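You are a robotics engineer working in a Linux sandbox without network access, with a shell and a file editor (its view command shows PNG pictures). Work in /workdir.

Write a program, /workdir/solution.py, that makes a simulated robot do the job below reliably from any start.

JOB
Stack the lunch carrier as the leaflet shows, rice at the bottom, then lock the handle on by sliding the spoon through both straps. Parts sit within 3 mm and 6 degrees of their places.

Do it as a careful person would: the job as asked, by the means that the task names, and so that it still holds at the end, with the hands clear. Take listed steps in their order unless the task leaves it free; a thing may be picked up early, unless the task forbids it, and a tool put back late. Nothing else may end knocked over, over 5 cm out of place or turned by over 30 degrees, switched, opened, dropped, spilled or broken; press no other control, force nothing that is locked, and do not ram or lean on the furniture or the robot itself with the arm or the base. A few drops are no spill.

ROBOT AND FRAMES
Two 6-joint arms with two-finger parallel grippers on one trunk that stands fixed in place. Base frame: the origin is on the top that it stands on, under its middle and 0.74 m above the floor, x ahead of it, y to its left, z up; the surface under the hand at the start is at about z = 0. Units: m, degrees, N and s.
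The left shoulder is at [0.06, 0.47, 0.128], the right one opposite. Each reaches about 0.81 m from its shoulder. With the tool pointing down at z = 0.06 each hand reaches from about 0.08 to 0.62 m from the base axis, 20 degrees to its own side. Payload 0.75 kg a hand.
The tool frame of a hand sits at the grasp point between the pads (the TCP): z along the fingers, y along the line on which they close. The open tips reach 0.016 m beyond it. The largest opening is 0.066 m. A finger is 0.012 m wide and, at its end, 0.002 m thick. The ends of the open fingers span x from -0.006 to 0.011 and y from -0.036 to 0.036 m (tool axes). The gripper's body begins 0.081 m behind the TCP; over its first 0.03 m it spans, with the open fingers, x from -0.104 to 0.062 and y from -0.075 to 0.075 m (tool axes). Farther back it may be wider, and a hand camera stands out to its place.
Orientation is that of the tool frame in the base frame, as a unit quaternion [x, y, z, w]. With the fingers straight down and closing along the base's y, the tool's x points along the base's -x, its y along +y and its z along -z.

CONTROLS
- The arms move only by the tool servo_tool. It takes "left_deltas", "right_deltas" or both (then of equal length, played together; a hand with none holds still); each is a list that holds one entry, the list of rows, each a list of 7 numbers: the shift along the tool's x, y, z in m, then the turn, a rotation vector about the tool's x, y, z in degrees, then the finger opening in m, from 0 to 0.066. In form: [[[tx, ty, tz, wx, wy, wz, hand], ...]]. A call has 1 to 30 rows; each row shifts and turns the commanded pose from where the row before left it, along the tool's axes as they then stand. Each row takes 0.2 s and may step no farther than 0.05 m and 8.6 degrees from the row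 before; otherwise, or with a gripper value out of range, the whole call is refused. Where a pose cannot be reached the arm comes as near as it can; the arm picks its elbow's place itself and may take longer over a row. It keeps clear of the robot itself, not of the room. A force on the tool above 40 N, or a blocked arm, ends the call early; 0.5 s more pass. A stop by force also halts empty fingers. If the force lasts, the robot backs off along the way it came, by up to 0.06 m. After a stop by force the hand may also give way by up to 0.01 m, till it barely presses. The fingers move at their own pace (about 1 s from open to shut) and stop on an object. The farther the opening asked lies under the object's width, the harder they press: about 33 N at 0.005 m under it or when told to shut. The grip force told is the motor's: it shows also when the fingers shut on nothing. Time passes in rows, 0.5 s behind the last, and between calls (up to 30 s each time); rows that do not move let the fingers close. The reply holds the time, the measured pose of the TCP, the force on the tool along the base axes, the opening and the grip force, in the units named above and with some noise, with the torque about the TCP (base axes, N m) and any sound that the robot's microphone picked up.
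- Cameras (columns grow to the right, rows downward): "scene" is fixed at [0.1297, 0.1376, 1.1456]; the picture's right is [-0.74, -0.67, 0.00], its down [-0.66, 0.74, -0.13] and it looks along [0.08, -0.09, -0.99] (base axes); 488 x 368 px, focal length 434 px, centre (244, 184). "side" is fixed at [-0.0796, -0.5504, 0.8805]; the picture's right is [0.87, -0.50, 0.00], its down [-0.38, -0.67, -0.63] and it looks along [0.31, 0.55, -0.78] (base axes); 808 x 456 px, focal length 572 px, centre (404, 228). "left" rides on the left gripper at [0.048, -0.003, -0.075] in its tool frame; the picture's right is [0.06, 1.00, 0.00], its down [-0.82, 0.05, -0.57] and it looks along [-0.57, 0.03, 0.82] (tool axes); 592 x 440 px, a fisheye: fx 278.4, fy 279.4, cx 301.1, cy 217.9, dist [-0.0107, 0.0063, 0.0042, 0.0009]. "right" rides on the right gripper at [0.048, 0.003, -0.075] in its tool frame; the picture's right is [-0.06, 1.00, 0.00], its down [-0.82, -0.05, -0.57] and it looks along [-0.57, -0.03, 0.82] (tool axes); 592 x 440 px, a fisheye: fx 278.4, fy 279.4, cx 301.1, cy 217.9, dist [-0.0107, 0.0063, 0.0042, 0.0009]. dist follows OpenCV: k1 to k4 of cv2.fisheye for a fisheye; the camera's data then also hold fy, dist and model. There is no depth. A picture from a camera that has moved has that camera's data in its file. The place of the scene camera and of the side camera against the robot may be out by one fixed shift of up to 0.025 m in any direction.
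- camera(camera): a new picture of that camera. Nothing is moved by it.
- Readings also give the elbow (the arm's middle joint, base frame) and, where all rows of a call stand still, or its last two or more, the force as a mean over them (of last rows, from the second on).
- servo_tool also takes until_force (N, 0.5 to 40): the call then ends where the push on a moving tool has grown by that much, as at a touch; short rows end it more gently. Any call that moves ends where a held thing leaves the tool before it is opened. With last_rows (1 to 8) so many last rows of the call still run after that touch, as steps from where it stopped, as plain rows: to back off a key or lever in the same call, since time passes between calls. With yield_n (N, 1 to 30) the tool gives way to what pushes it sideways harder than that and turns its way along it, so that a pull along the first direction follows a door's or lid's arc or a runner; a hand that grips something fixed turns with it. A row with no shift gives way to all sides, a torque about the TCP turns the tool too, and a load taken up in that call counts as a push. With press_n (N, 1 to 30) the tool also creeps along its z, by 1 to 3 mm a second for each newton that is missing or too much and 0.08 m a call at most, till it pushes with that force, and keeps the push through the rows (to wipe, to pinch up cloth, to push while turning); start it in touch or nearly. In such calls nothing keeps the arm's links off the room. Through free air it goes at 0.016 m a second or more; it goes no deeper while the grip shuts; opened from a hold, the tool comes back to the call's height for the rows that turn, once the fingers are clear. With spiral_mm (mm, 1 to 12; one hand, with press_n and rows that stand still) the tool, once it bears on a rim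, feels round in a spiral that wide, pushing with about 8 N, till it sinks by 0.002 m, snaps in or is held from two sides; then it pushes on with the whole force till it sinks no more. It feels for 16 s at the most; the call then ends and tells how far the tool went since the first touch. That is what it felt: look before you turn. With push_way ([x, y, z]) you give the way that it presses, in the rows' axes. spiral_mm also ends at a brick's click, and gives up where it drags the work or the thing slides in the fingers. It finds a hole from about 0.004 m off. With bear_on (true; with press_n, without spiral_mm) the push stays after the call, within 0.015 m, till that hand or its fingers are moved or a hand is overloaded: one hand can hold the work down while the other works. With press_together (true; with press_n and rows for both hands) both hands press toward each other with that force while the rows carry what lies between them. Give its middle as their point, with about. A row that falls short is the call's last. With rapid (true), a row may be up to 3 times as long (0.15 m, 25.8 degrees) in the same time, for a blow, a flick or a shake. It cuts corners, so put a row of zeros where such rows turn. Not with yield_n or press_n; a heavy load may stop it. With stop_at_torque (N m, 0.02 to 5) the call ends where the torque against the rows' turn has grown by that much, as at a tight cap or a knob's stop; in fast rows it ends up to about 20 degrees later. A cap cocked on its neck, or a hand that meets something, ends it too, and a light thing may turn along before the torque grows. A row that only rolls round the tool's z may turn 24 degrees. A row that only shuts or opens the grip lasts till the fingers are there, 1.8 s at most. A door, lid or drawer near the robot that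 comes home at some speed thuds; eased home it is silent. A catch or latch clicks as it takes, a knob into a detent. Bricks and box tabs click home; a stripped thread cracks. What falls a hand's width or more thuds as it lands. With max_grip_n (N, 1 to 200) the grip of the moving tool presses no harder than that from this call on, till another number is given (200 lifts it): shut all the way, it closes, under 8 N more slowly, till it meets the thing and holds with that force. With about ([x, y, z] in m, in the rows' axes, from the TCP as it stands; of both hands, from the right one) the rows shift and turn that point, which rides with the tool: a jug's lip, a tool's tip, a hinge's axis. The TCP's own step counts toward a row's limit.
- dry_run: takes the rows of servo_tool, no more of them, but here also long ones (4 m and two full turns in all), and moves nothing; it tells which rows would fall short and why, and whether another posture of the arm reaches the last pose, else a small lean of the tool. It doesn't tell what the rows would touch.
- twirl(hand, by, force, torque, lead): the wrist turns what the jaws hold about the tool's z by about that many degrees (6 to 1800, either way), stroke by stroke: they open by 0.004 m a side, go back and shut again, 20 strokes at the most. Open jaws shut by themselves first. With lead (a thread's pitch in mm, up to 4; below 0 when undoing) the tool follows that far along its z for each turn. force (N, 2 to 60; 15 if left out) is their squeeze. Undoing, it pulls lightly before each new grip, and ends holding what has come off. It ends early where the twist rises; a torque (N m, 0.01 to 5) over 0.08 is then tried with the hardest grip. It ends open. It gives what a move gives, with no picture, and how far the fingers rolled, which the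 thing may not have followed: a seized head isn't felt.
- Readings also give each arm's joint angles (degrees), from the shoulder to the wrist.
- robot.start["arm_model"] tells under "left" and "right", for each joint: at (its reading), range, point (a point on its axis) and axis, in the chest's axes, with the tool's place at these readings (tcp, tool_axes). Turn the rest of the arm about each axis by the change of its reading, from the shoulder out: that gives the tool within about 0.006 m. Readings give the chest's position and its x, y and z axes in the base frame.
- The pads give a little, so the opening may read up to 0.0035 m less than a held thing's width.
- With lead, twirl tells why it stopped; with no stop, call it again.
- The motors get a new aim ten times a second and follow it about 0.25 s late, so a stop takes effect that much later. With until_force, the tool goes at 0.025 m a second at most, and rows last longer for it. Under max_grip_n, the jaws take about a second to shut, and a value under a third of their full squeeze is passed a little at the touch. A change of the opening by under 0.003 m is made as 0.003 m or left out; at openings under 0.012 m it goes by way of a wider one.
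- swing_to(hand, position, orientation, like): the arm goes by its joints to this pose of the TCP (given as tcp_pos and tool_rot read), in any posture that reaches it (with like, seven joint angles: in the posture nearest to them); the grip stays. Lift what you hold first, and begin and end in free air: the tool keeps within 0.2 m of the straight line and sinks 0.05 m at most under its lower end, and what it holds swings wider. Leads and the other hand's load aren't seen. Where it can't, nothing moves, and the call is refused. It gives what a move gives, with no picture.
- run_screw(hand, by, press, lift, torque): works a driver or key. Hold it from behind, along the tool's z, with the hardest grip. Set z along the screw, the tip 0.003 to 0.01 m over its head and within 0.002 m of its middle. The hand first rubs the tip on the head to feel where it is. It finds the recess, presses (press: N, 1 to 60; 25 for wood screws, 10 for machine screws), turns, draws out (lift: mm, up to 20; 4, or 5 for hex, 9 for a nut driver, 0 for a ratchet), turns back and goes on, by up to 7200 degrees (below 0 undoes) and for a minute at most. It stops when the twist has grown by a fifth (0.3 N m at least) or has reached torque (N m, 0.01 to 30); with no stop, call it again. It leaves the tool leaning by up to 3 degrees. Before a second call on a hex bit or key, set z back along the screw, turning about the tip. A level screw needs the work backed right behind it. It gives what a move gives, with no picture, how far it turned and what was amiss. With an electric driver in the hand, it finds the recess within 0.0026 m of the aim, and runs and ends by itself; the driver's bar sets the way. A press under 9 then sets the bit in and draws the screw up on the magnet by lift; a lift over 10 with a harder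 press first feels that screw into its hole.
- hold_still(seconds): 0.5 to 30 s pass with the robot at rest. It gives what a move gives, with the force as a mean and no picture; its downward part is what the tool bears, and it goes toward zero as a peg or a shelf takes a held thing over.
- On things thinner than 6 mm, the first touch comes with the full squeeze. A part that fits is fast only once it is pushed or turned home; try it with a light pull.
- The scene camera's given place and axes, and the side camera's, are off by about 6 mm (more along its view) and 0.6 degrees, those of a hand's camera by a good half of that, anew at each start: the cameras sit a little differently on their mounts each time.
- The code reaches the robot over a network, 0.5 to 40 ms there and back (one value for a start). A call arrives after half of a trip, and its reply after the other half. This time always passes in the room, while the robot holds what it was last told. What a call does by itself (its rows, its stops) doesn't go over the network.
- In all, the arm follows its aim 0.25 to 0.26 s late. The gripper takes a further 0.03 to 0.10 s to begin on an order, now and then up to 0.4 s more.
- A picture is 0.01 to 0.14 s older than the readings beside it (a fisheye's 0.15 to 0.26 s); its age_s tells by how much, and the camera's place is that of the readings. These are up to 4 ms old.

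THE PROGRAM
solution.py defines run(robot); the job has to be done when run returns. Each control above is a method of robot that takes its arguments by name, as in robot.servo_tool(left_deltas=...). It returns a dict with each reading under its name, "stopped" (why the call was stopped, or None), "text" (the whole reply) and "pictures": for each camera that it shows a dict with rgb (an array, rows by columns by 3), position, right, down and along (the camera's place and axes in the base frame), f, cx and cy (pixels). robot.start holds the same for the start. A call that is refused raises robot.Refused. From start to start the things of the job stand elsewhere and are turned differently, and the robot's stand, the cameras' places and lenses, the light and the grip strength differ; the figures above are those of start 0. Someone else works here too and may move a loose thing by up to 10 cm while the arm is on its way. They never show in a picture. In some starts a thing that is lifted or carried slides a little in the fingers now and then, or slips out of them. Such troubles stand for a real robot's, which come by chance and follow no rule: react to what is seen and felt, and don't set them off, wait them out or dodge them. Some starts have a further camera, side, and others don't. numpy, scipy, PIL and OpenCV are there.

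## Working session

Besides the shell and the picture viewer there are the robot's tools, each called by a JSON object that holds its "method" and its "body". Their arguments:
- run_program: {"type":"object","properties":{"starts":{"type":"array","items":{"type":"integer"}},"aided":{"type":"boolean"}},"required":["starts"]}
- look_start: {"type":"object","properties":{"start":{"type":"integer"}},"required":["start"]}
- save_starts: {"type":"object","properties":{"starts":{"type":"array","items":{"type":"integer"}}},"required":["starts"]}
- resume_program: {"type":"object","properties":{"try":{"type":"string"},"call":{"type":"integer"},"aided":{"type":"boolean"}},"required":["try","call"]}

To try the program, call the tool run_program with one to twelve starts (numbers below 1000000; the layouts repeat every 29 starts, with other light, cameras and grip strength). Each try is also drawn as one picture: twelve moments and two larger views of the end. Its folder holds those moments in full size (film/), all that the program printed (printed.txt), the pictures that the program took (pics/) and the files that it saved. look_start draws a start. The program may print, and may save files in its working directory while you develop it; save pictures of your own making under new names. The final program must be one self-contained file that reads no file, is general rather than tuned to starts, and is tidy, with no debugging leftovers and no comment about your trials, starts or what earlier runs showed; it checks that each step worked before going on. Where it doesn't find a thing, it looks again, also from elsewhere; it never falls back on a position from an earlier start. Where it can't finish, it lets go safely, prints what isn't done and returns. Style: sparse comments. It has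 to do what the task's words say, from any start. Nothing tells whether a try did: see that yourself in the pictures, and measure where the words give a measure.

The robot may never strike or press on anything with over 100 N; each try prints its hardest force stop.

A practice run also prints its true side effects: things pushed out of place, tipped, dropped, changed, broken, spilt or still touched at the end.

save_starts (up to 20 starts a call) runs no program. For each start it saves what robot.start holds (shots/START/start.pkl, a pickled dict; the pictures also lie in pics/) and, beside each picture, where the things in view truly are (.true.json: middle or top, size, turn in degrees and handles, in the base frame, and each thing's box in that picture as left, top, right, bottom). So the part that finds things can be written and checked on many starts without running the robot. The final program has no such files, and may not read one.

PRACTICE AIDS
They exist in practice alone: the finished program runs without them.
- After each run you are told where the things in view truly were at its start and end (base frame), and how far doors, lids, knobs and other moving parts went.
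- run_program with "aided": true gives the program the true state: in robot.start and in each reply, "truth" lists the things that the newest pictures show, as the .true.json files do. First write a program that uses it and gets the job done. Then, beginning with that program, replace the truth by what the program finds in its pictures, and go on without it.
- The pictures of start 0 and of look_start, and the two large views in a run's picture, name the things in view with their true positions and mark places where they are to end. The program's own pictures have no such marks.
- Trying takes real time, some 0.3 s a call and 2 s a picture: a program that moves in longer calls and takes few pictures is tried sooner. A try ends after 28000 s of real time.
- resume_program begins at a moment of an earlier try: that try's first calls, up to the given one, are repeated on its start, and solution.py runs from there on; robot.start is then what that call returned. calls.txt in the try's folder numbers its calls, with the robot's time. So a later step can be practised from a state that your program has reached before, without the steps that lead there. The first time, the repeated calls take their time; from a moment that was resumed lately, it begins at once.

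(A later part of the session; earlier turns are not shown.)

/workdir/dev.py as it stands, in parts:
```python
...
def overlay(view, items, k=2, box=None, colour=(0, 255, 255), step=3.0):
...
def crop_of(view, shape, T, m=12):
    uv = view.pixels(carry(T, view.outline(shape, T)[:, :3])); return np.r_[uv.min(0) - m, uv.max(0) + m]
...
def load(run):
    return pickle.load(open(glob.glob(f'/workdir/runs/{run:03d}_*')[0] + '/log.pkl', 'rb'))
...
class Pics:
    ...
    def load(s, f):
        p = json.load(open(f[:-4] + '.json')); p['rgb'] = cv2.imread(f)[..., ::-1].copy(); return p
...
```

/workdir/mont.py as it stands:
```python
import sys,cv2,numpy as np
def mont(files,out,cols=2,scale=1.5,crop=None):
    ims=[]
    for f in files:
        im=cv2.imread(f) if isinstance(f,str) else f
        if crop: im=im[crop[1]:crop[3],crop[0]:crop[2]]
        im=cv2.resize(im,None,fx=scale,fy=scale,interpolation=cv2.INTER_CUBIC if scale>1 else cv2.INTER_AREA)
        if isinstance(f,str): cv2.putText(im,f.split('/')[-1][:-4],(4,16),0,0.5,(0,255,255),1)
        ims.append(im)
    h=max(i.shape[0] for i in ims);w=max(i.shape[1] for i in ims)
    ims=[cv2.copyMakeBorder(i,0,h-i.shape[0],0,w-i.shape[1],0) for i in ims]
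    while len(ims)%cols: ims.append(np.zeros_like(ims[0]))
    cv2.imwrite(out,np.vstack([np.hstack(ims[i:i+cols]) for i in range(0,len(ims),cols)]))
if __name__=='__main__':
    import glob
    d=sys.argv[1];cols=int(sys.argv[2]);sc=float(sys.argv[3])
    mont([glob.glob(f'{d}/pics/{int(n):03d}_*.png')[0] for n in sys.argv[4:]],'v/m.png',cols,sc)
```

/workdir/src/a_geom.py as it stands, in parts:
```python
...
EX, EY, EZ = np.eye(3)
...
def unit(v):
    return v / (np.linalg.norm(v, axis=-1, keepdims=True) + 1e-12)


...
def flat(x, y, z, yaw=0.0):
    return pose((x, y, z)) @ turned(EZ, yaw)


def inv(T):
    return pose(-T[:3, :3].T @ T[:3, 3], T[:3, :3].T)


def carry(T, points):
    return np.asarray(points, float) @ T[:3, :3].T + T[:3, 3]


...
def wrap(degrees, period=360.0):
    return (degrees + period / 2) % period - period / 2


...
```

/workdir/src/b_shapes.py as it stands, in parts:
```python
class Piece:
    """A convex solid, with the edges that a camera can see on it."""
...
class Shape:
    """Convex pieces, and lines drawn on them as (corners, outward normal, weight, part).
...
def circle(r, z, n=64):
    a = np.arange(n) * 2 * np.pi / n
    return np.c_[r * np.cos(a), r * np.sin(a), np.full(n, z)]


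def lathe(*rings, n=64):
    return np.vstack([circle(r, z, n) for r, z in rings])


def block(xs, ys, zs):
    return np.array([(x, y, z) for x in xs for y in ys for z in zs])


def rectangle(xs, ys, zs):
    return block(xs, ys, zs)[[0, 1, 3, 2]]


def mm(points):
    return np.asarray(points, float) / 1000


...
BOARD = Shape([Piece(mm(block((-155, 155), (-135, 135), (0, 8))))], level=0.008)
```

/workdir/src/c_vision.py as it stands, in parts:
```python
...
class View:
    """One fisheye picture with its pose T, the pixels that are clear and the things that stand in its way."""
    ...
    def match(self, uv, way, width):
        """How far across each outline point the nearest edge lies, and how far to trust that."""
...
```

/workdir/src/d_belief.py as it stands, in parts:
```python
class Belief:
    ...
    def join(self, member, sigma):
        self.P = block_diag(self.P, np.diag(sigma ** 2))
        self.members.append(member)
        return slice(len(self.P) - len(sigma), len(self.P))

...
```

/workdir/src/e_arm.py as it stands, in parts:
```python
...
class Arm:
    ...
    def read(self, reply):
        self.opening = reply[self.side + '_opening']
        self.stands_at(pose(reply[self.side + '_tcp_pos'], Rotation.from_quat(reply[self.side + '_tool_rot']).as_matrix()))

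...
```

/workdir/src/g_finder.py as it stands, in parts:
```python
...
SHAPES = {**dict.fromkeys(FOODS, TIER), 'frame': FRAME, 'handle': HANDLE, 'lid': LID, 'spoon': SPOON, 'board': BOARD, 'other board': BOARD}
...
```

{"method": "run_program", "body": {"starts": [21,22,23,24,25,26], "aided": true}}

```text
start 21: the program ran to its end; ended at 845 s after 499 calls; force stops 0; side effects: none; picture: runs/018_start21/film.png
truly, at the start (base frame, m): carrier frame middle [0.377, 0.071, 0.124], turned -6.0 degrees; rice tier middle [0.426, 0.285, 0.031], turned 179.0 degrees; sambar tier middle [0.202, -0.068, 0.03], turned -30.0 degrees; kootu tier middle [0.225, 0.423, 0.031], turned -67.0 degrees; beans tier middle [0.198, 0.202, 0.029], turned -153.0 degrees; beetroot tier middle [0.407, 0.504, 0.029], turned 56.0 degrees; carrier lid middle [0.332, -0.351, 0.019], turned -23.0 degrees; carrier handle middle [0.385, -0.115, 0.037], turned -90.0 degrees; locking spoon middle [0.453, -0.223, 0.019], turned -90.0 degrees; lunch carrier leaflet middle [0.621, 0.117, 0.133], turned -91.0 degrees; draining board middle [0.349, 0.342, 0.004], turned -92.0 degrees; draining board middle [0.345, -0.185, 0.01], turned -90.0 degrees
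truly, at the end (base frame, m): carrier frame middle [0.278, 0.037, 0.124], turned 69.0 degrees; rice tier middle [0.278, 0.036, 0.027], turned -111.0 degrees; sambar tier middle [0.278, 0.036, 0.067], turned -110.0 degrees; kootu tier middle [0.278, 0.035, 0.107], turned 69.0 degrees; beans tier middle [0.278, 0.036, 0.147], turned -111.0 degrees; beetroot tier middle [0.278, 0.037, 0.187], turned 69.0 degrees; carrier lid middle [0.278, 0.037, 0.216], turned -104.0 degrees; carrier handle middle [0.277, 0.036, 0.258], turned -111.0 degrees; locking spoon middle [0.271, 0.018, 0.231], turned -111.0 degrees; draining board middle [0.349, 0.342, 0.004], turned -92.0 degrees; draining board middle [0.345, -0.185, 0.01], turned -90.0 degrees; lunch carrier leaflet middle [0.621, 0.117, 0.133], turned -91.0 degrees
the carrier is not where it was
the carrier is not where it was
the handle is caught on its way in
the carrier is stacked and locked

start 22: the program ran to its end; ended at 797 s after 487 calls; force stops 0; side effects: none; picture: runs/018_start22/film.png
truly, at the start (base frame, m): carrier frame middle [0.247, 0.084, 0.124], turned 133.0 degrees; rice tier middle [0.416, 0.274, 0.031], turned -93.0 degrees; sambar tier middle [0.231, -0.101, 0.031], turned -101.0 degrees; kootu tier middle [0.254, 0.465, 0.031], turned 87.0 degrees; beans tier middle [0.285, 0.292, 0.031], turned 96.0 degrees; beetroot tier middle [0.361, 0.455, 0.031], turned 54.0 degrees; carrier lid middle [0.334, -0.312, 0.02], turned 174.0 degrees; carrier handle middle [0.385, -0.111, 0.037], turned -89.0 degrees; locking spoon middle [0.454, -0.218, 0.019], turned -89.0 degrees; draining board middle [0.346, -0.182, 0.01], turned -89.0 degrees; lunch carrier leaflet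 middle [0.621, 0.066, 0.133], turned -91.0 degrees; draining board middle [0.349, 0.358, 0.004], turned -93.0 degrees
truly, at the end (base frame, m): carrier frame middle [0.284, 0.037, 0.124], turned 66.0 degrees; rice tier middle [0.284, 0.036, 0.027], turned 66.0 degrees; sambar tier middle [0.284, 0.035, 0.067], turned -114.0 degrees; kootu tier middle [0.284, 0.035, 0.107], turned 66.0 degrees; beans tier middle [0.283, 0.036, 0.147], turned 66.0 degrees; beetroot tier middle [0.283, 0.036, 0.187], turned 66.0 degrees; carrier lid middle [0.284, 0.035, 0.216], turned -104.0 degrees; carrier handle middle [0.284, 0.036, 0.258], turned -114.0 degrees; locking spoon middle [0.276, 0.017, 0.231], turned -113.0 degrees; draining board middle [0.349, 0.358, 0.004], turned -93.0 degrees; draining board middle [0.346, -0.182, 0.01], turned -89.0 degrees; lunch carrier leaflet middle [0.621, 0.066, 0.133], turned -91.0 degrees
the carrier is stacked and locked

start 23: the program ran to its end; ended at 827 s after 472 calls; force stops 0; side effects: none; picture: runs/018_start23/film.png
truly, at the start (base frame, m): carrier frame middle [0.31, 0.08, 0.124], turned -90.0 degrees; rice tier middle [0.373, 0.245, 0.031], turned 90.0 degrees; sambar tier middle [0.247, -0.082, 0.031], turned 148.0 degrees; kootu tier middle [0.222, 0.446, 0.031], turned 82.0 degrees; beans tier middle [0.202, 0.244, 0.03], turned 69.0 degrees; beetroot tier middle [0.444, 0.497, 0.031], turned 139.0 degrees; carrier lid middle [0.32, -0.269, 0.02], turned -8.0 degrees; carrier handle middle [0.393, -0.12, 0.037], turned -91.0 degrees; locking spoon middle [0.459, -0.229, 0.019], turned -91.0 degrees; lunch carrier leaflet middle [0.615, 0.047, 0.133], turned -88.0 degrees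; draining board middle [0.345, 0.345, 0.004], turned -90.0 degrees; draining board middle [0.352, -0.189, 0.01], turned -91.0 degrees
truly, at the end (base frame, m): carrier frame middle [0.283, 0.044, 0.124], turned -114.0 degrees; rice tier middle [0.283, 0.043, 0.027], turned 66.0 degrees; sambar tier middle [0.283, 0.042, 0.067], turned 66.0 degrees; kootu tier middle [0.283, 0.042, 0.107], turned -113.0 degrees; beans tier middle [0.282, 0.043, 0.147], turned -114.0 degrees; beetroot tier middle [0.283, 0.044, 0.187], turned 66.0 degrees; carrier lid middle [0.282, 0.044, 0.216], turned 165.0 degrees; carrier handle middle [0.283, 0.043, 0.258], turned -113.0 degrees; locking spoon middle [0.273, 0.022, 0.231], turned -113.0 degrees; draining board middle [0.345, 0.345, 0.004], turned -90.0 degrees; draining board middle [0.352, -0.189, 0.01], turned -91.0 degrees; lunch carrier leaflet middle [0.615, 0.047, 0.133], turned -88.0 degrees
the carrier is stacked and locked

start 24: the program ran to its end; ended at 851 s after 524 calls; force stops 0; side effects: none; picture: runs/018_start24/film.png
truly, at the start (base frame, m): carrier frame middle [0.308, 0.084, 0.124], turned 45.0 degrees; rice tier middle [0.403, 0.264, 0.031], turned -92.0 degrees; sambar tier middle [0.263, -0.104, 0.031], turned -89.0 degrees; kootu tier middle [0.237, 0.516, 0.029], turned -58.0 degrees; beans tier middle [0.173, 0.266, 0.028], turned -31.0 degrees; beetroot tier middle [0.422, 0.505, 0.03], turned 43.0 degrees; carrier lid middle [0.308, -0.302, 0.02], turned 100.0 degrees; carrier handle middle [0.376, -0.112, 0.037], turned -89.0 degrees; locking spoon middle [0.446, -0.218, 0.019], turned -89.0 degrees; draining board middle [0.337, -0.183, 0.01], turned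 -89.0 degrees; draining board middle [0.334, 0.346, 0.004], turned -92.0 degrees; lunch carrier leaflet middle [0.62, 0.071, 0.133], turned -85.0 degrees
truly, at the end (base frame, m): carrier frame middle [0.285, 0.039, 0.124], turned 67.0 degrees; rice tier middle [0.285, 0.038, 0.027], turned -113.0 degrees; sambar tier middle [0.286, 0.037, 0.067], turned -113.0 degrees; kootu tier middle [0.285, 0.037, 0.107], turned 67.0 degrees; beans tier middle [0.285, 0.037, 0.147], turned 67.0 degrees; beetroot tier middle [0.285, 0.038, 0.187], turned -113.0 degrees; carrier lid middle [0.286, 0.038, 0.216], turned -32.0 degrees; carrier handle middle [0.286, 0.037, 0.258], turned -112.0 degrees; locking spoon middle [0.277, 0.018, 0.231], turned -112.0 degrees; draining board middle [0.334, 0.346, 0.004], turned -92.0 degrees; draining board middle [0.337, -0.183, 0.01], turned -89.0 degrees; lunch carrier leaflet middle [0.62, 0.071, 0.133], turned -85.0 degrees
the carrier is stacked and locked

start 25: the program ran to its end; ended at 927 s after 564 calls; force stops 0; side effects: none; picture: runs/018_start25/film.png
truly, at the start (base frame, m): carrier frame middle [0.326, 0.087, 0.124], turned 176.0 degrees; rice tier middle [0.426, 0.254, 0.031], turned -31.0 degrees; sambar tier middle [0.27, -0.108, 0.031], turned -88.0 degrees; kootu tier middle [0.225, 0.453, 0.031], turned 110.0 degrees; beans tier middle [0.23, 0.274, 0.031], turned -1.0 degrees; beetroot tier middle [0.474, 0.509, 0.029], turned -60.0 degrees; carrier lid middle [0.289, -0.331, 0.02], turned -82.0 degrees; carrier handle middle [0.383, -0.113, 0.037], turned -88.0 degrees; locking spoon middle [0.455, -0.218, 0.019], turned -88.0 degrees; lunch carrier leaflet middle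 [0.635, 0.069, 0.133], turned -89.0 degrees; draining board middle [0.345, -0.185, 0.01], turned -88.0 degrees; draining board middle [0.345, 0.345, 0.004], turned -90.0 degrees
truly, at the end (base frame, m): carrier frame middle [0.27, 0.036, 0.124], turned -114.0 degrees; rice tier middle [0.271, 0.035, 0.027], turned 66.0 degrees; sambar tier middle [0.271, 0.035, 0.067], turned -113.0 degrees; kootu tier middle [0.271, 0.035, 0.107], turned -113.0 degrees; beans tier middle [0.271, 0.034, 0.147], turned -113.0 degrees; beetroot tier middle [0.27, 0.035, 0.187], turned -114.0 degrees; carrier lid middle [0.27, 0.035, 0.216], turned -78.0 degrees; carrier handle middle [0.27, 0.035, 0.258], turned -114.0 degrees; locking spoon middle [0.261, 0.016, 0.231], turned -114.0 degrees; draining board middle [0.345, 0.345, 0.004], turned -90.0 degrees; draining board middle [0.345, -0.185, 0.01], turned -88.0 degrees; lunch carrier leaflet middle [0.635, 0.069, 0.133], turned -89.0 degrees
the sambar is not where it was
the left arm stopped in row 16 (left hand): the held thing left the tool; the commanded pose is now the measured one
the carrier is stacked and locked

start 26: the program ran to its end; ended at 1762 s after 980 calls; force stops 0; side effects: none; picture: runs/018_start26/film.png
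truly, at the start (base frame, m): carrier frame middle [0.299, 0.091, 0.124], turned 128.0 degrees; rice tier middle [0.398, 0.295, 0.031], turned -102.0 degrees; sambar tier middle [0.235, -0.093, 0.031], turned -38.0 degrees; kootu tier middle [0.261, 0.478, 0.031], turned -3.0 degrees; beans tier middle [0.257, 0.325, 0.031], turned -102.0 degrees; beetroot tier middle [0.48, 0.423, 0.031], turned 169.0 degrees; carrier lid middle [0.235, -0.289, 0.02], turned -75.0 degrees; carrier handle middle [0.394, -0.109, 0.037], turned -94.0 degrees; locking spoon middle [0.455, -0.221, 0.019], turned -94.0 degrees; draining board middle [0.35, -0.176, 0.01], turned -94.0 degrees; lunch carrier leaflet middle [0.631, 0.003, 0.133], turned -91.0 degrees; draining board middle [0.344, 0.388, 0.004], turned -102.0 degrees
truly, at the end (base frame, m): carrier frame middle [0.282, 0.048, 0.124], turned 68.0 degrees; rice tier middle [0.282, 0.047, 0.027], turned 67.0 degrees; sambar tier middle [0.282, 0.047, 0.067], turned 67.0 degrees; kootu tier middle [0.283, 0.046, 0.107], turned 68.0 degrees; beans tier middle [0.283, 0.047, 0.147], turned -113.0 degrees; beetroot tier middle [0.282, 0.048, 0.187], turned 67.0 degrees; carrier lid middle [0.281, 0.048, 0.216], turned 24.0 degrees; carrier handle middle [0.28, 0.049, 0.257], turned -112.0 degrees; locking spoon middle [0.472, -0.211, 0.013], turned -75.0 degrees; draining board middle [0.344, 0.388, 0.004], turned -102.0 degrees; draining board middle [0.35, -0.176, 0.01], turned -94.0 degrees
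the beans is not where it was
the left arm stopped in row 13 (left hand): the held thing left the tool; the commanded pose is now the measured one
the carrier is not where it was
the handle does not go home
the spoon is caught on its way in
the spoon does not sit in its place
the spoon is not seen in the fingers
the spoon is not seen in the fingers
the right arm stopped in row 6 (right hand): the held thing left the tool; the commanded pose is now the measured one
the spoon is out of reach
the spoon is out of reach
the fingers have missed the spoon
the spoon is out of reach
the spoon is out of reach
the spoon is out of reach
the spoon is out of reach
the fingers have missed the spoon
the fingers have missed the spoon
the spoon is out of reach
the fingers have missed the spoon
the spoon is out of reach
not in place: spoon
```

```bash
cd /workdir && cat > hl.sh <<'E'
#!/bin/bash
# log from the handle on
for d in "$@"; do echo "== $d"; grep -v "^  [lr]#" runs/$d/log.txt | sed -n '/take handle/,$p' | grep -v gripped | awk '/centred/{print l, $0; l=""; next} /REL /{l=$0; next} {if(l)print l; l=""; print} END{if(l)print l}' | sed 's/ q \[.*//; s/ frame t0//; s/ err[^ ]*//; s/ \[[0-9]* [0-9]*s\] centred/ C/; s/REL //; s/ 229\. *\]/]/; s/\[ *0\. */[/' | cut -c1-140; done
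E
chmod +x hl.sh; ./hl.sh 018_start2{1,2,3,4,5}
```

```text
== 018_start21
[316 579s] take handle right
[334 611s] TROUBLE the carrier is not where it was
[352 629s] handle est [5,-0.4,280.9] y-0.2 t0.5 true [0.4,-0.9,282.0] y0 t1
[355 632s] TROUBLE the carrier is not where it was
[370 650s] handle est [-0.8,2.3,272.0] y0.0 t4.4 true [-1.3,0.6,273.0] y0 t4
[370 650s] TROUBLE the handle is caught on its way in
[389 681s] search handle [65,0.65,0.45]
[390 689s] take handle right
[425 739s] handle est [1.0,-0.0,257.2] y0.2 t0.4 true [4,-0.9,258.0] y0 t0 C 0 [ -0.3  -0.1 226.6] 0.03
[432 745s] handle est [1.6,-0.6,257.8] y0.1 t0.1 true [1.3,-0.6,258.0] y0 t0
[433 751s] take spoon right
[497 839s] spoon est [21.6,0.5,231.3] y0.1 t0.3 true [20.2,0.3,231.0] y0 t0
[499 845s] end real 1263 cpu 194
== 018_start22
[313 556s] take handle right
[347 608s] handle est [8,0.1,261.0] y0.2 t0.2 true [-0.4,0.9,261.0] y0 t0 C 2 [  0.   0.] 0.05
[354 614s] handle est [3,1.4,257.5] y0.2 t3.0 true [-0.3,3.1,257.0] y0 t3
[355 619s] take handle right
[379 648s] handle est [-0.6,-0.6,261.5] y-0.1 t0.2 true [-1.7,1.4,261.0] y0 t1 C 2 [-0.5] -0.54
[384 653s] handle est [-0.3,-0.6,258.2] y-0.2 t0.4 true [-1.3,0.5,258.0] y0 t0
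[385 657s] take spoon right
[456 745s] handle est [-0.4,3.5,257.8] y0.0 t6.4 true [-1.2,2.7,258.0] y0 t4
[457 751s] take handle right
[478 780s] handle est [3,-1.1,260.6] y0.2 t0.1 true [-0.9,-0.4,261.0] y0 t0 C 0 [  0.  -1.] -0.95
[485 791s] spoon est [-21.5,-1.0,232.3] y0.7 t0.0 true [-21.5,-0.8,231.0] y1 t0
[487 796s] end real 1176 cpu 175
== 018_start23
[324 616s] take handle right
[365 676s] handle est [9,-0.2,261.1] y-0.1 t0.3 true [1.3,-0.5,261.0] y0 t0 C 6 [  0.   0.] 0.02
[372 681s] handle est [7,-0.1,258.2] y0.4 t0.4 true [0.4,-0.9,258.0] y1 t0
[373 687s] take spoon right
[437 770s] handle est [6,-2.3,257.4] y-0.1 t3.9 true [1.2,-2.7,257.0] y0 t3
[438 777s] take handle right
[463 811s] handle est [-0.7,0.6,260.9] y-0.1 t0.2 true [-0.9,-0.4,261.0] y1 t1 C 1 [0.5] 0.73
[470 821s] spoon est [-24.4,-0.3,232.2] y-0.2 t0.3 true [-24.2,0.2,231.0] y1 t0
[472 827s] end real 1212 cpu 182
== 018_start24
[303 533s] take handle right
[332 573s] handle est [-0.3,0.0,259.8] y-0.1 t0.2 true [-0.9,-0.4,260.0] y0 t0 C 0 [0.] 0.04
[339 579s] handle est [-0.3,-1.5,258.3] y-0.0 t4.1 true [-1.1,-2.6,258.0] y0 t4
[340 585s] take handle right
[361 616s] handle est [-0.3,0.7,261.2] y-0.0 t0.4 true [-0.5,-1.3,261.0] y0 t1 C 0 [0.5] 0.45
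[366 622s] handle est [2,-0.9,257.8] y0.3 t3.2 true [-0.7,-3.5,257.0] y0 t4
[367 627s] take handle right
[392 662s] handle est [-0.1,1.0,260.5] y-0.2 t0.1 true [-0.4,0.9,260.0] y0 t0 C 0 [1.] 1.0
[397 668s] handle est [-0.4,1.0,258.1] y-0.3 t0.1 true [-0.9,-0.4,258.0] y0 t0
[398 672s] take spoon right
[464 754s] handle est [-0.9,2.9,258.5] y-0.1 t3.7 true [-0.8,1.8,258.0] y0 t4
[465 760s] take handle right
[484 788s] handle est [1,0.4,260.7] y-0.1 t0.3 true [-0.9,-0.4,260.0] y0 t0 C 2 [  0.    0.5] 0.81
[489 793s] handle est [1,2.8,258.2] y-0.1 t3.6 true [-1.2,2.8,258.0] y0 t4
[490 798s] take handle right
[515 835s] handle est [-0.2,0.1,260.6] y-0.1 t0.2 true [-1.8,-0.8,260.0] y0 t0 C 4 [0.3] 0.91
[522 844s] spoon est [-22.4,-1.1,232.9] y0.5 t0.5 true [-22.5,-0.8,231.0] y1 t3
[524 851s] end real 1310 cpu 198
== 018_start25
[417 729s] take handle right
[466 799s] handle est [8,-0.1,261.4] y-0.1 t0.2 true [0.9,0.4,261.0] y0 t0 C 5 [  0.   0.] 0.42
[473 805s] handle est [7,-0.3,258.3] y-0.1 t0.2 true [0.9,0.4,258.0] y0 t0
[474 811s] take spoon right
[562 922s] spoon est [22.2,-0.0,231.8] y0.0 t0.1 true [21.9,-0.1,231.0] y0 t0
[564 927s] end real 1316 cpu 206
```

```bash
cd /workdir && grep -v "^  [lr]#" runs/018_start26/log.txt | sed -n '/take handle/,$p' | sed 's/ frame t0//; s/ err[^ ]*//; s/REL //' | cut -c1-130
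```

```text
[360 680s] take handle right q [39. 21. 99. 31. 44. 21.]
[369 695s] gripped 0.0129
[378 715s] TROUBLE the carrier is not where it was
[391 736s] handle est [0.3,-0.1,287.5] y-0.1 t0.5 true [1.3,-0.6,288.0] y0 t1
[394 739s] handle est [0.1,-1.4,281.7] y0.0 t0.4 true [0.7,-1.9,282.0] y0 t1
[397 741s] handle est [-0.3,-1.0,282.4] y-0.1 t0.2 true [0.4,-0.9,282.0] y0 t1
[400 744s] handle est [0.7,-0.6,269.7] y-0.2 t0.4 true [0.4,-0.9,270.0] y0 t1
[403 746s] handle est [0.8,-0.6,266.6] y-0.2 t0.3 true [0.4,-0.9,267.0] y0 t1
[406 749s] handle est [-0.0,-0.6,260.0] y0.2 t0.1 true [0.0,0.0,260.0] y0 t0
[419 765s] handle est [0.0,-0.1,260.7] y-0.0 t0.1 true [0.0,0.0,262.0] y0 t1
[420 767s] centred 13 [  0.   0. 229.] 0.5
[424 771s] handle est [-1.0,4.6,256.8] y0.2 t6.5 true [-0.7,1.9,257.0] y0 t3
[426 771s] handle est [-0.9,4.3,257.0] y0.1 t6.1 true [-0.7,1.9,257.0] y0 t3
[428 781s] take handle right q [69. 14. 72. -8. 53. 91.]
[438 795s] gripped 0.0129
[443 802s] handle est [-0.8,0.5,259.3] y-0.1 t1.0 true [-1.3,0.6,259.0] y0 t1
[448 807s] handle est [0.4,-0.7,261.9] y0.2 t0.3 true [0.4,-0.9,262.0] y0 t0
[451 809s] handle est [0.8,-0.7,261.7] y0.2 t0.2 true [0.4,-0.9,262.0] y0 t0
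[453 812s] handle est [-0.4,0.2,262.0] y0.0 t0.2 true [-0.9,-0.4,263.0] y0 t0
[454 815s] centred 2 [  0.   0. 229.] 0.21
[454 815s] TROUBLE the handle does not go home
[462 823s] handle est [-0.3,-1.0,259.1] y0.8 t3.0 true [0.0,0.0,258.0] y0 t0
[463 828s] take handle right q [65. 13. 72.  5. 52. 85.]
[472 841s] gripped 0.0118
[477 846s] handle est [0.1,0.5,259.0] y-0.4 t0.5 true [0.0,0.0,259.0] y-1 t1
[482 851s] handle est [0.1,0.9,261.8] y-0.1 t0.1 true [-0.4,0.9,262.0] y0 t0
[485 853s] handle est [-0.3,0.9,261.1] y-0.1 t0.1 true [-0.4,0.9,261.0] y0 t0
[485 853s] handle est [-0.3,0.9,261.1] y-0.1 t0.1 true [-0.4,0.9,261.0] y0 t0
[486 857s] centred 0 [  0.    0.7 229. ] 1.01
[490 861s] handle est [-1.3,1.3,258.2] y-0.3 t0.5 true [-1.3,0.6,258.0] y0 t1
[491 864s] take spoon right q [ 25.  22.  98.  -1.  60. -62.]
[502 883s] gripped 0.0281
[510 898s] spoon est [-202.6,2.2,242.6] y-0.0 t0.7 true [-200.7,3.0,237.0] y0 t0
[513 900s] spoon est [-199.9,-0.1,238.8] y0.1 t1.9 true [-198.7,0.6,236.0] y0 t1
[519 906s] spoon est [-200.0,0.5,240.5] y0.1 t0.3 true [-198.7,0.6,238.0] y0 t1
[522 910s] spoon est [-181.2,0.5,236.1] y0.0 t5.8 true [-179.4,0.9,233.0] y0 t5
[522 910s] TROUBLE the spoon is caught on its way in
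[534 925s] spoon est [-199.2,0.4,240.6] y-0.2 t0.4 true [-197.8,1.0,238.0] y0 t1
[540 930s] spoon est [-200.3,0.5,239.9] y-0.0 t0.4 true [-198.7,0.6,238.0] y0 t1
[543 934s] spoon est [-181.1,-1.0,242.1] y-0.0 t0.8 true [-180.9,-0.8,240.0] y0 t1
[546 938s] spoon est [-168.0,0.8,242.2] y-0.0 t1.2 true [-167.7,1.3,240.0] y0 t1
[549 940s] spoon est [-165.9,0.8,238.4] y0.1 t1.4 true [-165.5,1.1,237.0] y0 t1
[552 942s] spoon est [-166.1,0.5,237.9] y-0.0 t1.0 true [-165.1,0.2,237.0] y0 t1
[555 945s] spoon est [-166.7,0.4,233.8] y-0.0 t1.4 true [-166.4,0.7,232.0] y0 t1
[558 949s] spoon est [-153.2,0.2,234.0] y-0.3 t0.4 true [-152.1,0.0,232.0] y0 t1
[561 955s] spoon est [-100.8,-0.5,233.8] y0.0 t0.7 true [-100.1,-0.5,231.0] y0 t1
[564 960s] spoon est [-50.6,1.2,233.2] y0.0 t0.5 true [-48.8,0.8,231.0] y0 t1
[567 963s] spoon est [-49.4,0.7,233.9] y0.0 t0.5 true [-47.5,0.2,232.0] y0 t1
[570 966s] spoon est [-35.2,1.2,233.5] y0.1 t0.5 true [-33.6,0.4,232.0] y0 t0
[573 968s] spoon est [-32.9,0.0,233.5] y0.0 t0.5 true [-31.0,-0.7,232.0] y0 t0
[576 972s] spoon est [-22.4,-0.6,233.2] y0.1 t0.2 true [-21.2,-1.0,231.0] y0 t1
[579 974s] spoon est [-21.3,0.4,233.1] y0.0 t0.3 true [-19.3,-0.3,231.0] y0 t1
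[583 978s] spoon est [-19.4,-0.2,231.6] y-0.5 t0.9 true [-19.3,-0.3,230.0] y0 t3
[583 978s] TROUBLE the spoon does not sit in its place
[591 988s] handle est [-1.1,2.1,257.6] y0.1 t2.8 true [-1.1,2.8,257.0] y0 t3
[592 992s] take handle right q [68. 13. 72. -3. 53. 89.]
[603 1011s] gripped 0.0141
[608 1018s] handle est [0.4,2.2,258.7] y0.3 t0.4 true [-0.4,0.9,258.0] y0 t1
[612 1022s] handle est [-0.4,0.5,260.8] y-0.3 t0.3 true [-0.9,-0.4,260.0] y-1 t1
[615 1024s] handle est [-0.6,-0.1,261.0] y-0.1 t0.1 true [-0.9,-0.4,261.0] y0 t1
[638 1052s] handle est [0.2,0.7,260.7] y0.1 t0.0 true [0.0,0.0,261.0] y0 t0
[639 1053s] centred 23 [  0.    0.5 229. ] 0.76
[643 1058s] handle est [-0.6,0.5,258.3] y-0.1 t0.7 true [-0.9,-0.4,258.0] y0 t0
[644 1062s] take spoon right q [67. 15. 67. -1. 89. -1.]
[652 1076s] gripped 0.0281
[655 1087s] TROUBLE the spoon is not seen in the fingers
[666 1102s] spoon est [-202.9,8.0,240.7] y3.8 t2.7 true [-247.4,9.0,161.0] y9 t61
[670 1106s] TROUBLE the spoon is not seen in the fingers
[676 1118s] STOP stopped in row 6 (right hand): the held thing left the tool; the commanded pose is now the measured one
[676 1118s] TROUBLE the right arm stopped in row 6 (right hand): the held thing left the tool; the commanded pose is now the measu
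[689 1140s] search spoon [0.57,0.57,0.54]
[691 1140s] handle est [-0.8,0.0,258.2] y0.2 t0.4 true [-0.9,-0.4,258.0] y0 t0
[694 1162s] TROUBLE the spoon is out of reach
[705 1181s] search spoon [0.57,0.57,0.55]
[707 1181s] handle est [-1.1,0.6,258.4] y1.3 t0.6 true [-0.9,-0.4,258.0] y0 t0
[711 1202s] TROUBLE the spoon is out of reach
[721 1218s] search spoon [0.56,0.56,0.55]
[723 1218s] handle est [0.5,0.2,258.0] y-0.9 t2.6 true [-0.9,-0.4,258.0] y0 t0
[724 1229s] take handle right q [ 67.  16.  68.  -0.  57. -90.]
[733 1248s] gripped 0.0111
[738 1253s] handle est [0.0,0.1,259.6] y-0.3 t0.2 true [0.0,0.0,260.0] y-1 t0
[742 1257s] handle est [0.0,0.8,261.0] y-0.0 t0.2 true [0.6,1.3,261.0] y0 t0
[745 1258s] handle est [0.1,0.7,259.5] y0.0 t0.2 true [-0.4,0.9,260.0] y0 t0
[769 1287s] handle est [-0.3,0.6,259.2] y-0.0 t0.5 true [-0.4,0.9,259.0] y0 t1
[770 1288s] centred 24 [  0.   1. 229.] 0.61
[774 1292s] handle est [0.5,2.0,257.2] y0.1 t2.7 true [0.2,2.2,257.0] y0 t3
[775 1296s] take handle right q [ 69.  14.  72.  -4.  53. -90.]
[786 1310s] gripped 0.0118
[791 1316s] handle est [0.0,1.0,258.0] y-0.1 t0.6 true [-0.4,0.9,258.0] y0 t1
[795 1321s] handle est [0.3,0.8,260.3] y-0.1 t0.1 true [0.6,1.3,260.0] y0 t0
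[798 1323s] handle est [-0.2,0.8,260.0] y-0.1 t0.1 true [-0.4,0.9,260.0] y0 t0
[807 1335s] handle est [-0.1,0.3,262.8] y-0.0 t0.3 true [-0.4,0.9,263.0] y0 t0
[808 1337s] centred 9 [  0.    0.1 229. ] 0.51
[811 1344s] take spoon right q [ 22.  30.  86.   3.  64. -85.]
[822 1361s] gripped 0.0
[822 1361s] TROUBLE the fingers have missed the spoon
[835 1384s] search spoon [0.59,0.57,0.57]
[839 1403s] TROUBLE the spoon is out of reach
[849 1420s] search spoon [0.56,0.56,0.56]
[852 1441s] TROUBLE the spoon is out of reach
[862 1460s] search spoon [0.55,0.54,0.54]
[866 1484s] TROUBLE the spoon is out of reach
[877 1506s] search spoon [0.58,0.57,0.56]
[880 1531s] TROUBLE the spoon is out of reach
[891 1550s] search spoon [0.56,0.56,0.55]
[892 1565s] take spoon right q [ 22.  30.  86.   3.  64. -85.]
[902 1581s] gripped 0.0
[902 1581s] TROUBLE the fingers have missed the spoon
[915 1602s] search spoon [0.6,0.59,0.59]
[916 1613s] take spoon right q [ 23.  30.  86.   2.  64. -84.]
[924 1625s] gripped 0.0
[924 1625s] TROUBLE the fingers have missed the spoon
[937 1647s] search spoon [0.55,0.53,0.53]
[941 1672s] TROUBLE the spoon is out of reach
[952 1691s] search spoon [0.63,0.61,0.58]
[953 1702s] take spoon right q [ 23.  29.  87.   1.  64. -84.]
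[961 1714s] gripped 0.0
[961 1714s] TROUBLE the fingers have missed the spoon
[974 1736s] search spoon [0.61,0.58,0.58]
[978 1758s] TROUBLE the spoon is out of reach
[980 1762s] end real 2130 cpu 399
```

```bash
cd /workdir && sed -i 's/; s\/\\\[ \*0\\\. \*\/\[\///' hl.sh; sed -n '/^\[644 /,/^\[676 /p' runs/018_start26/log.txt | cut -c1-100; sed -n '/^\[811 /,/^\[822 /p' runs/018_start26/log.txt | cut -c1-100; ls runs/018_start26/fit_{6[4-7],81,82}*.jpg | tr '\n' ' '
```

```text
[644 1062s] take spoon right q [67. 15. 67. -1. 89. -1.]
  r#647 spoon s0.41 e140 u7 d2.0/0.9
  r#650 spoon s0.63 e141 u3 d4.1/3.1 JUMP
[652 1076s] gripped 0.0281
  r#655 spoon s0.25 e163 u7 d11.0/3.5
  r#655 spoon s0.25 e163 u7 d11.0/3.5
[655 1087s] TROUBLE the spoon is not seen in the fingers
  r#658 spoon s0.28 e160 u12 d16.9/10.4
  l#660 frame s0.50 e363 u0 d0.8/0.2
  l#660 handle s0.65 e86 u1 d0.5/0.3
  l#662 frame s0.46 e173 u1 d0.3/0.2
  l#662 handle s0.57 e267 u0 d0.3/0.2
  r#666 spoon s0.31 e151 u3 d7.9/4.8 JUMP
  l#666 frame s0.43 e174 u1 d0.7/0.2
  l#666 handle s0.57 e266 u1 d0.4/0.1
  l#666 spoon s0.15 e70 u1 d0.9/0.4
  r#666 frame s0.56 e125 u1 d0.2/0.2
  r#666 handle s0.64 e78 u0 d0.4/0.0
[666 1102s] REL spoon est [-202.9,8.0,240.7] y3.8 t2.7 true [-247.4,9.0,161.0] y9 t61 frame t0 err[-
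  r#670 spoon s0.13 e151 u0 d0.3/0.2
  r#670 spoon s0.13 e151 u0 d0.3/0.2
[670 1106s] TROUBLE the spoon is not seen in the fingers
  r#673 spoon s0.13 e151 u0 d0.5/0.2
  r#673 spoon s0.13 e151 u0 d0.5/0.2
  r#675 spoon s0.70 e109 u24 d27.7/12.8 JUMP
[676 1118s] STOP stopped in row 6 (right hand): the held thing left the tool; the commanded pose is 
[811 1344s] take spoon right q [ 22.  30.  86.   3.  64. -85.]
  r#814 spoon s0.72 e159 u12 d4.1/1.4
  r#817 spoon s0.72 e182 u2 d0.9/0.4
[822 1361s] gripped 0.0
runs/018_start26/fit_642.jpg runs/018_start26/fit_643.jpg runs/018_start26/fit_647.jpg runs/018_start26/fit_650.jpg runs/018_start26/fit_655.jpg runs/018_start26/fit_658.jpg runs/018_start26/fit_660.jpg runs/018_start26/fit_662.jpg runs/018_start26/fit_666.jpg runs/018_start26/fit_670.jpg runs/018_start26/fit_673.jpg runs/018_start26/fit_675.jpg runs/018_start26/fit_814.jpg runs/018_start26/fit_817.jpg runs/018_start26/fit_828.jpg 
```

```bash
cd /workdir && python -c "
from mont import mont
mont([f'runs/018_start26/fit_{n}.jpg' for n in (650,655,675,817)],'v/m.png',2,0.62)"
```

```text
(no output)
```

View /workdir/v/m.png

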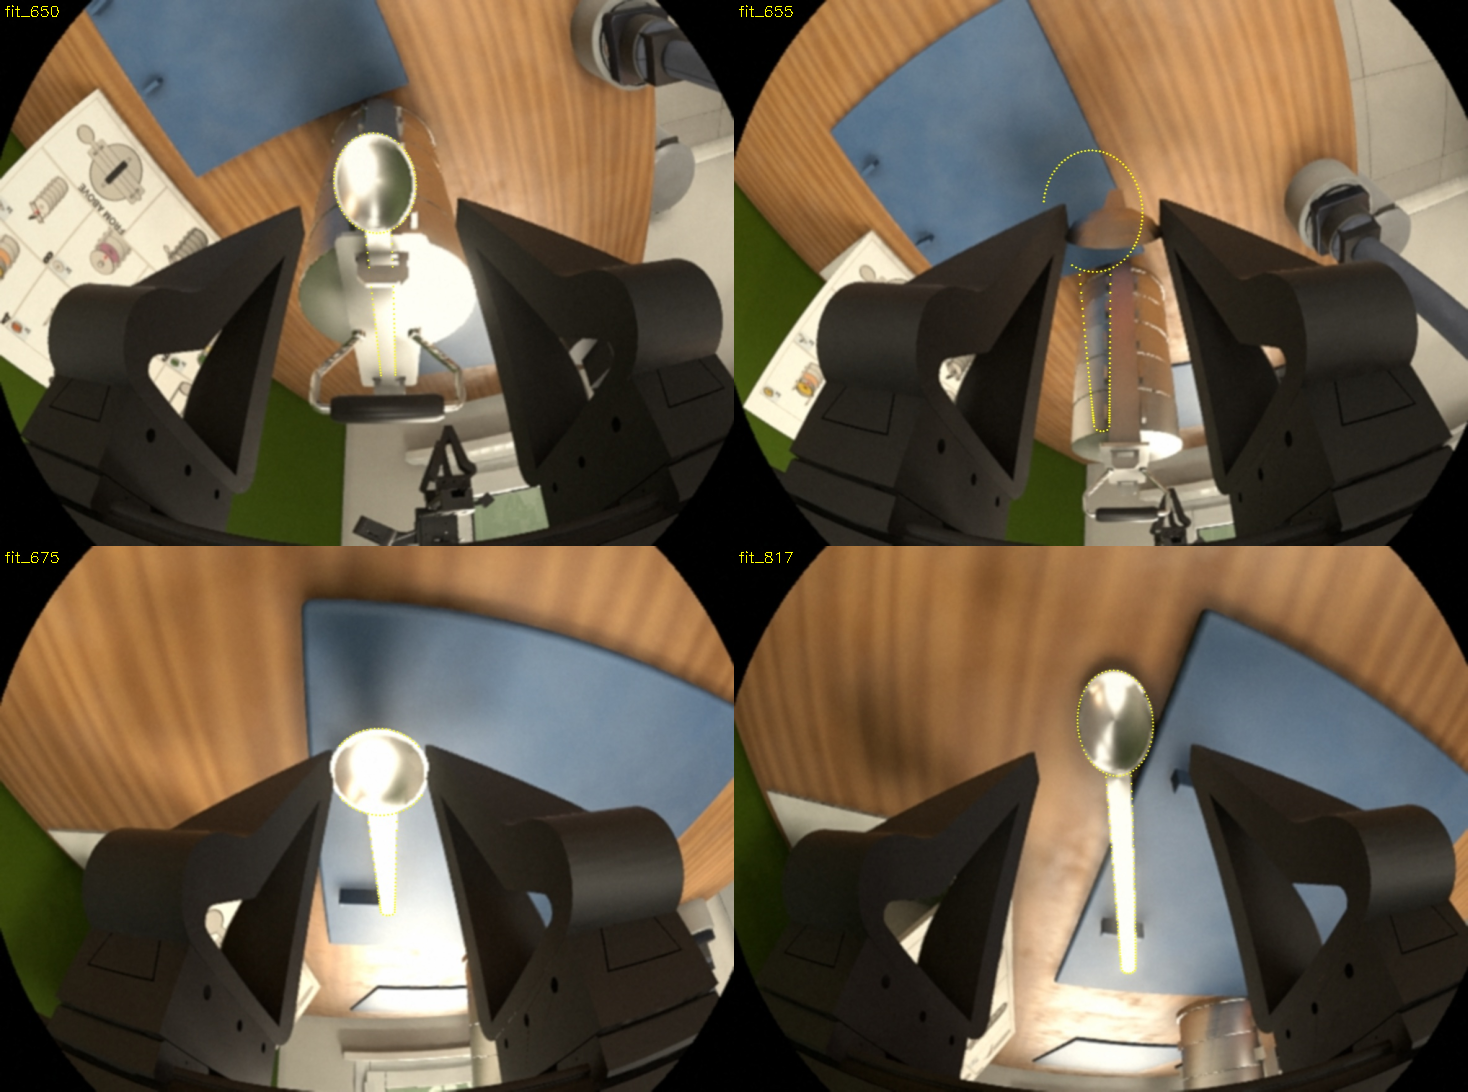

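```bash
cd /workdir && export OMP_NUM_THREADS=1 OPENBLAS_NUM_THREADS=1 && ls -la runs/018_*/handle.pkl | awk '{print $5/1e6}' | tr '\n' ' '; cat > t32.py <<'E'
import pickle,re,sys,glob
for d in sys.argv[1:]:
    H=pickle.load(open(d+'/handle.pkl','rb')); tilt={h['n']:h['truth']['tilt'] for h in H}
    out=[]
    for l in open(d+'/log.txt'):
        m=re.match(r'\[(\d+) \d+s\] REL spoon est .* true \[(.*?),(.*?),(.*?)\] y\S+ t(\d+)',l)
        if m:
            n=int(m[1]); k=max(j for j in tilt if j<=n); out.append(f'{abs(float(m[2])):.0f}/{float(m[3]):.0f}/{float(m[4])-231:.0f}:{tilt[k]}')
    print(d[-7:],' '.join(out[2:]))
E
python t32.py runs/018_start2[1-6]; python - <<'E'
import re,glob,numpy as np,collections
S=collections.defaultdict(list)
for f in glob.glob('runs/01[3-8]*/log.txt'):
    held=None
    L=open(f).read().split('\n')
    for i,l in enumerate(L):
        if 'REL ' in l:
            name=l.split('REL ')[1].split()[0]; side='r' if name in('lid','handle','spoon') else 'l'
            for k in L[max(0,i-7):i]:
                m=re.match(r'  ([lr])#\d+ (\w+) s([\d.]+) e(\d+)',k)
                if m and m[2]==name and int(m[4])>25: S[(name if side=='r' else 'tier','own' if m[1]==side else 'other')].append(float(m[3]))
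for k,v in sorted(S.items()): print(k,len(v),np.percentile(v,[0,1,5,25,50,95]).round(2))
E
grep -B8 "carrier is not where" runs/017_start20/log.txt runs/018_start2[16]/log.txt | cut -c10-110 | sed 's/.log.txt//' | grep -v "REL\|gripped\|take"
```

```text
28.4549 31.0897 24.1894 38.3343 23.3122 63.4466 start21 181/-1/8:0 170/1/9:0 168/-1/6:0 168/-1/3:0 153/-0/2:0 102/1/2:0 102/0/2:0 51/-1/1:4 49/1/1:4 34/0/1:3 23/-1/0:2 20/0/0:0 20/0/0:0 20/0/0:0
start22 201/0/8:0 181/0/10:0 168/-1/9:0 168/-1/10:0 166/0/5:0 166/0/3:0 154/0/2:4 102/-0/1:4 51/0/2:4 34/0/2:4 23/1/2:4 22/1/1:4 22/1/0:4 22/-1/0:0
start23 183/-2/9:0 168/-3/8:0 169/-2/10:0 169/-2/5:4 168/-0/4:4 154/-2/3:4 102/-1/2:4 52/0/2:0 50/-1/2:0 34/0/2:0 22/0/1:0 22/1/0:0 22/0/-1:3 24/0/0:0
start24 181/-1/9:0 180/-1/9:0 168/-2/7:0 167/-1/8:0 167/-1/3:0 166/-2/1:4 153/0/0:4 101/-0/0:4 49/-1/0:0 33/-1/0:4 22/-0/0:4 22/-1/0:4 22/-1/0:4 22/-1/0:4 22/-1/0:4
start25 184/3/10:0 182/2/10:0 168/0/9:0 169/1/10:0 168/1/5:0 168/0/3:0 155/2/1:0 154/2/2:0 103/2/1:0 102/0/1:0 52/2/1:0 50/0/1:0 34/1/0:0 24/1/1:0 23/0/1:0 22/1/1:0 22/-0/0:0 22/-0/0:0
start26 199/1/7:1 179/1/2:1 198/1/7:1 199/1/7:1 181/-1/9:1 168/1/9:1 166/1/6:1 165/0/6:1 166/1/1:1 152/0/1:4 100/-0/0:4 49/1/0:3 48/0/1:4 34/0/1:3 31/-1/1:3 21/-1/0:3 19/-0/0:3 19/-0/-1:3 247/9/-70:0
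('handle', 'other') 587 [0.34 0.39 0.43 0.49 0.54 0.67]
('handle', 'own') 535 [0.29 0.34 0.39 0.47 0.5  0.58]
('lid', 'other') 159 [0.41 0.42 0.49 0.57 0.63 0.71]
('lid', 'own') 151 [0.55 0.56 0.6  0.65 0.68 0.74]
('spoon', 'other') 507 [0.13 0.16 0.24 0.37 0.45 0.6 ]
('spoon', 'own') 479 [0.31 0.42 0.46 0.55 0.64 0.74]
('tier', 'other') 1097 [0.38 0.42 0.45 0.52 0.57 0.66]
('tier', 'own') 975 [0.46 0.52 0.56 0.62 0.65 0.72]
start20-  r#280 handle s0.74 e305 u1 d0.6/0.4
start20-  r#285 handle s0.64 e309 u0 d1.0/0.4
start20-  l#288 frame s0.45 e202 u3 d2.3/0.3
start20-  l#288 lid s0.58 e150 u2 d0.6/0.5
start20-  r#292 handle s0.56 e309 u0 d0.0/0.1
start20-  l#292 frame s0.21 e191 u1 d0.8/0.3
start20-  l#292 lid s0.40 e146 u1 d0.5/0.0
start20:[292 549s] TROUBLE the carrier is not where it was

start21-  r#322 handle s0.75 e312 u2 d0.7/0.4
start21-  r#328 handle s0.66 e323 u0 d1.5/0.6
start21-  l#330 frame s0.49 e194 u3 d1.9/0.4
start21-  l#330 lid s0.59 e124 u2 d0.8/0.3
start21-  r#334 handle s0.56 e322 u0 d0.2/0.1
start21-  l#334 frame s0.25 e194 u1 d0.7/0.1
start21-  l#334 lid s0.38 e124 u0 d0.3/0.1
start21:[334 611s] TROUBLE the carrier is not where it was

start21-  l#352 lid s0.46 e103 u0 d0.1/0.3
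start21-  l#352 handle s0.55 e232 u1 d0.2/0.3
start21-  r#352 frame s0.22 e177 u2 d0.9/0.1
start21-  r#352 lid s0.38 e122 u0 d0.3/0.1
start21-  r#355 handle s0.54 e287 u8 d0.9/1.2
start21-  l#355 frame s0.30 e163 u1 d0.4/0.2
start21-  l#355 lid s0.39 e103 u0 d0.1/0.2
start21:[355 632s] TROUBLE the carrier is not where it was

start26-  r#366 handle s0.69 e314 u1 d0.3/0.3
start26-  r#371 handle s0.59 e322 u1 d4.1/2.7
start26-  l#374 frame s0.47 e166 u1 d1.0/0.1
start26-  l#374 lid s0.66 e148 u1 d0.4/0.4
start26-  r#378 handle s0.55 e319 u1 d3.2/3.1 JUMP
start26-  l#378 frame s0.25 e164 u0 d0.1/0.1
start26-  l#378 lid s0.44 e139 u1 d0.3/0.1
start26:[378 715s] TROUBLE the carrier is not where it was
```

```bash
cd /workdir && export OMP_NUM_THREADS=1 OPENBLAS_NUM_THREADS=1 && cat > t33.py <<'E'
from dev import *
for d in sys.argv[1:]:
    H=pickle.load(open(d+'/handle.pkl','rb')); out=[]; last=None
    for h in H:
        if h['held']: continue
        u,w=h['truth'],h['frame']; F=flat(*w['centre'][:2],0,67+wrap(w['yaw']-67,180)); p=(carry(inv(F),u['centre'])*1000).round(1)
        s=f"{p[0]},{p[1]},{p[2]-258:.0f} t{u['tilt']} {[round(z*1000) for z in u['foot_top_z']]} f{w['tilt']}"
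        if s!=last: out.append(f"#{h['n']} "+s)
        last=s
    print(d[-7:],' | '.join(out))
print(H[-1]['truth'],H[-1]['frame'])
E
python t33.py runs/018_start2[1-4]
```

```text
start21 #20 27.4,-184.1,-221 t0 [8, 66] f0 | #319 -103.6,-154.4,-221 t0 [8, 66] f0 | #380 -105.1,-156.0,-221 t0 [8, 66] f0 | #430 -1.3,0.6,0 t0 [229, 287] f0 | #474 -1.7,1.5,0 t0 [229, 287] f0 | #477 -1.1,2.8,0 t4 [226, 290] f0 | #483 -1.1,2.8,0 t3 [226, 290] f0 | #486 -0.7,1.9,0 t2 [227, 288] f0 | #489 -1.3,0.6,0 t0 [229, 287] f0
start22 #20 -236.7,32.1,-221 t0 [8, 66] f0 | #317 -94.1,-152.5,-221 t0 [8, 66] f0 | #352 -0.3,3.1,-1 t3 [226, 288] f0 | #383 -1.3,0.5,0 t0 [229, 287] f0 | #435 -1.2,2.7,0 t4 [225, 290] f0 | #438 -1.2,2.7,0 t4 [226, 290] f0 | #444 -1.2,2.7,0 t4 [225, 290] f0 | #447 -1.2,2.7,0 t4 [226, 290] f0 | #454 -1.2,2.7,0 t4 [225, 290] f0 | #482 -0.9,-0.4,0 t0 [229, 287] f0
start23 #20 -200.0,-83.0,-221 t0 [8, 66] f0 | #328 -105.1,-167.2,-221 t0 [8, 66] f0 | #370 0.4,-0.9,0 t0 [229, 287] f0 | #407 -0.1,-2.2,0 t4 [225, 290] f0 | #410 -0.1,-2.2,0 t4 [226, 290] f0 | #419 0.4,-0.9,0 t0 [229, 287] f0 | #435 1.2,-2.7,-1 t3 [226, 288] f0 | #467 -0.9,-0.4,0 t0 [229, 287] f0
start24 #20 -90.5,-186.7,-221 t0 [8, 66] f0 | #306 -103.4,-142.8,-221 t0 [8, 66] f0 | #337 -1.1,-2.6,0 t4 [226, 290] f0 | #365 -0.7,-3.5,-1 t4 [225, 289] f0 | #396 -0.9,-0.4,0 t0 [229, 287] f0 | #436 -0.8,1.8,0 t4 [226, 290] f0 | #445 -1.3,0.5,0 t0 [229, 287] f0 | #448 -0.8,1.8,0 t4 [226, 290] f0 | #455 -0.8,1.8,0 t4 [225, 290] f0 | #462 -0.8,1.8,0 t4 [226, 290] f0 | #488 -1.2,2.8,0 t4 [225, 290] f0 | #519 -1.5,-1.7,0 t4 [225, 290] f0
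{'name': 'carrier handle', 'centre': [0.286, 0.037, 0.258], 'size': [0.144, 0.083, 0.058], 'yaw': -112.0, 'tilt': 4, 'foot_top_z': [0.225, 0.29]} {'name': 'carrier frame', 'centre': [0.285, 0.039, 0.124], 'size': [0.122, 0.112, 0.248], 'yaw': 67.0, 'tilt': 0, 'foot_top_z': [0.0, 0.248]}
```

```bash
cd /workdir && export OMP_NUM_THREADS=1 OPENBLAS_NUM_THREADS=1 && cat > hv.py <<'E'
from dev import *
def hview(h):
    v=View.__new__(View); v.T,v.f,v.c,v.k,v.balls,v.maps=h['T'],h['f'],h['c'],h['k'],h['balls'],{}
    v.image=cv2.imdecode(h['image'],1).astype(np.float32); v.clear=cv2.imdecode(h['clear'],0)
    v.screens=[(SHAPES[n],T) for n,T in h['things'].items() if n!='handle' and SHAPES[n] is not BOARD]
    return v
def hload(d): return pickle.load(open(f'runs/{d}/handle.pkl','rb'))
def rod(a,b,r):
    a,b=np.array(a,float),np.array(b,float); u=unit(b-a); ring=circle(r,0,12)@np.array([EX,np.cross(u,EX),u])
    return np.vstack([a+ring,b+ring])
def hshape(R=7.0,L1=25.0,r2=5.0,L2=27.0,H=50.0,w=2.0,y0=13.0,y1=39.0,z1=30.0,y2=38.0,z2=45.0,y3=32.0,PX=72.0,PY=20.0,PZ=3.3,ww=0.7):
    plate = np.vstack([block((-PX, PX), (3-PY, PY-3), (PZ-.3, PZ)), block((3-PX, PX-3), (-PY, PY), (PZ-.3, PZ))])
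    bar = lathe((r2, -L2),(R, -L1), (R, L1),(r2,L2), n=24)[:, [0, 2, 1]] + (0, 0, H)
    slots = [(mm(rectangle((x - 2.7, x + 2.7), (-11.7, 11.7), [PZ])), EZ, 1.5, 0) for x in (-59.4, 59.4)]
    k=[(0,y0,3),(0,y1,z1),(0,y2,z2),(0,y3,H)]
    return Shape([Piece(mm(plate)), Piece(mm(bar), 1.0, 1)]+[Piece(mm(rod(a,b,w)*(1,s,1)),ww,1) for a,b in zip(k,k[1:]) for s in (-1,1)], slots, level=0.003)
E
python - <<'E'
from hv import *
S=hshape(); ims=[]
for d,ns in (('018_start23',(328,370,371,428)),('018_start22',(317,322,383,453))):
    H=hload(d)
    for n in ns:
        h=min(H,key=lambda h:abs(h['n']-n)+(h['side']=='left')*(n>420)*3); v=hview(h); v.screens=[]
        b=crop_of(v,S,h['fit'],8); k=int(np.clip(700/(b[2:]-b[:2]).max(),2,6)); im=overlay(v,[(S,h['fit'])],k,b,step=4)
        ims.append(cv2.resize(im,None,fx=440/max(im.shape),fy=440/max(im.shape),interpolation=cv2.INTER_AREA))
mont(ims,'v/m.png',4,1)
E
```

```text
(no output)
```

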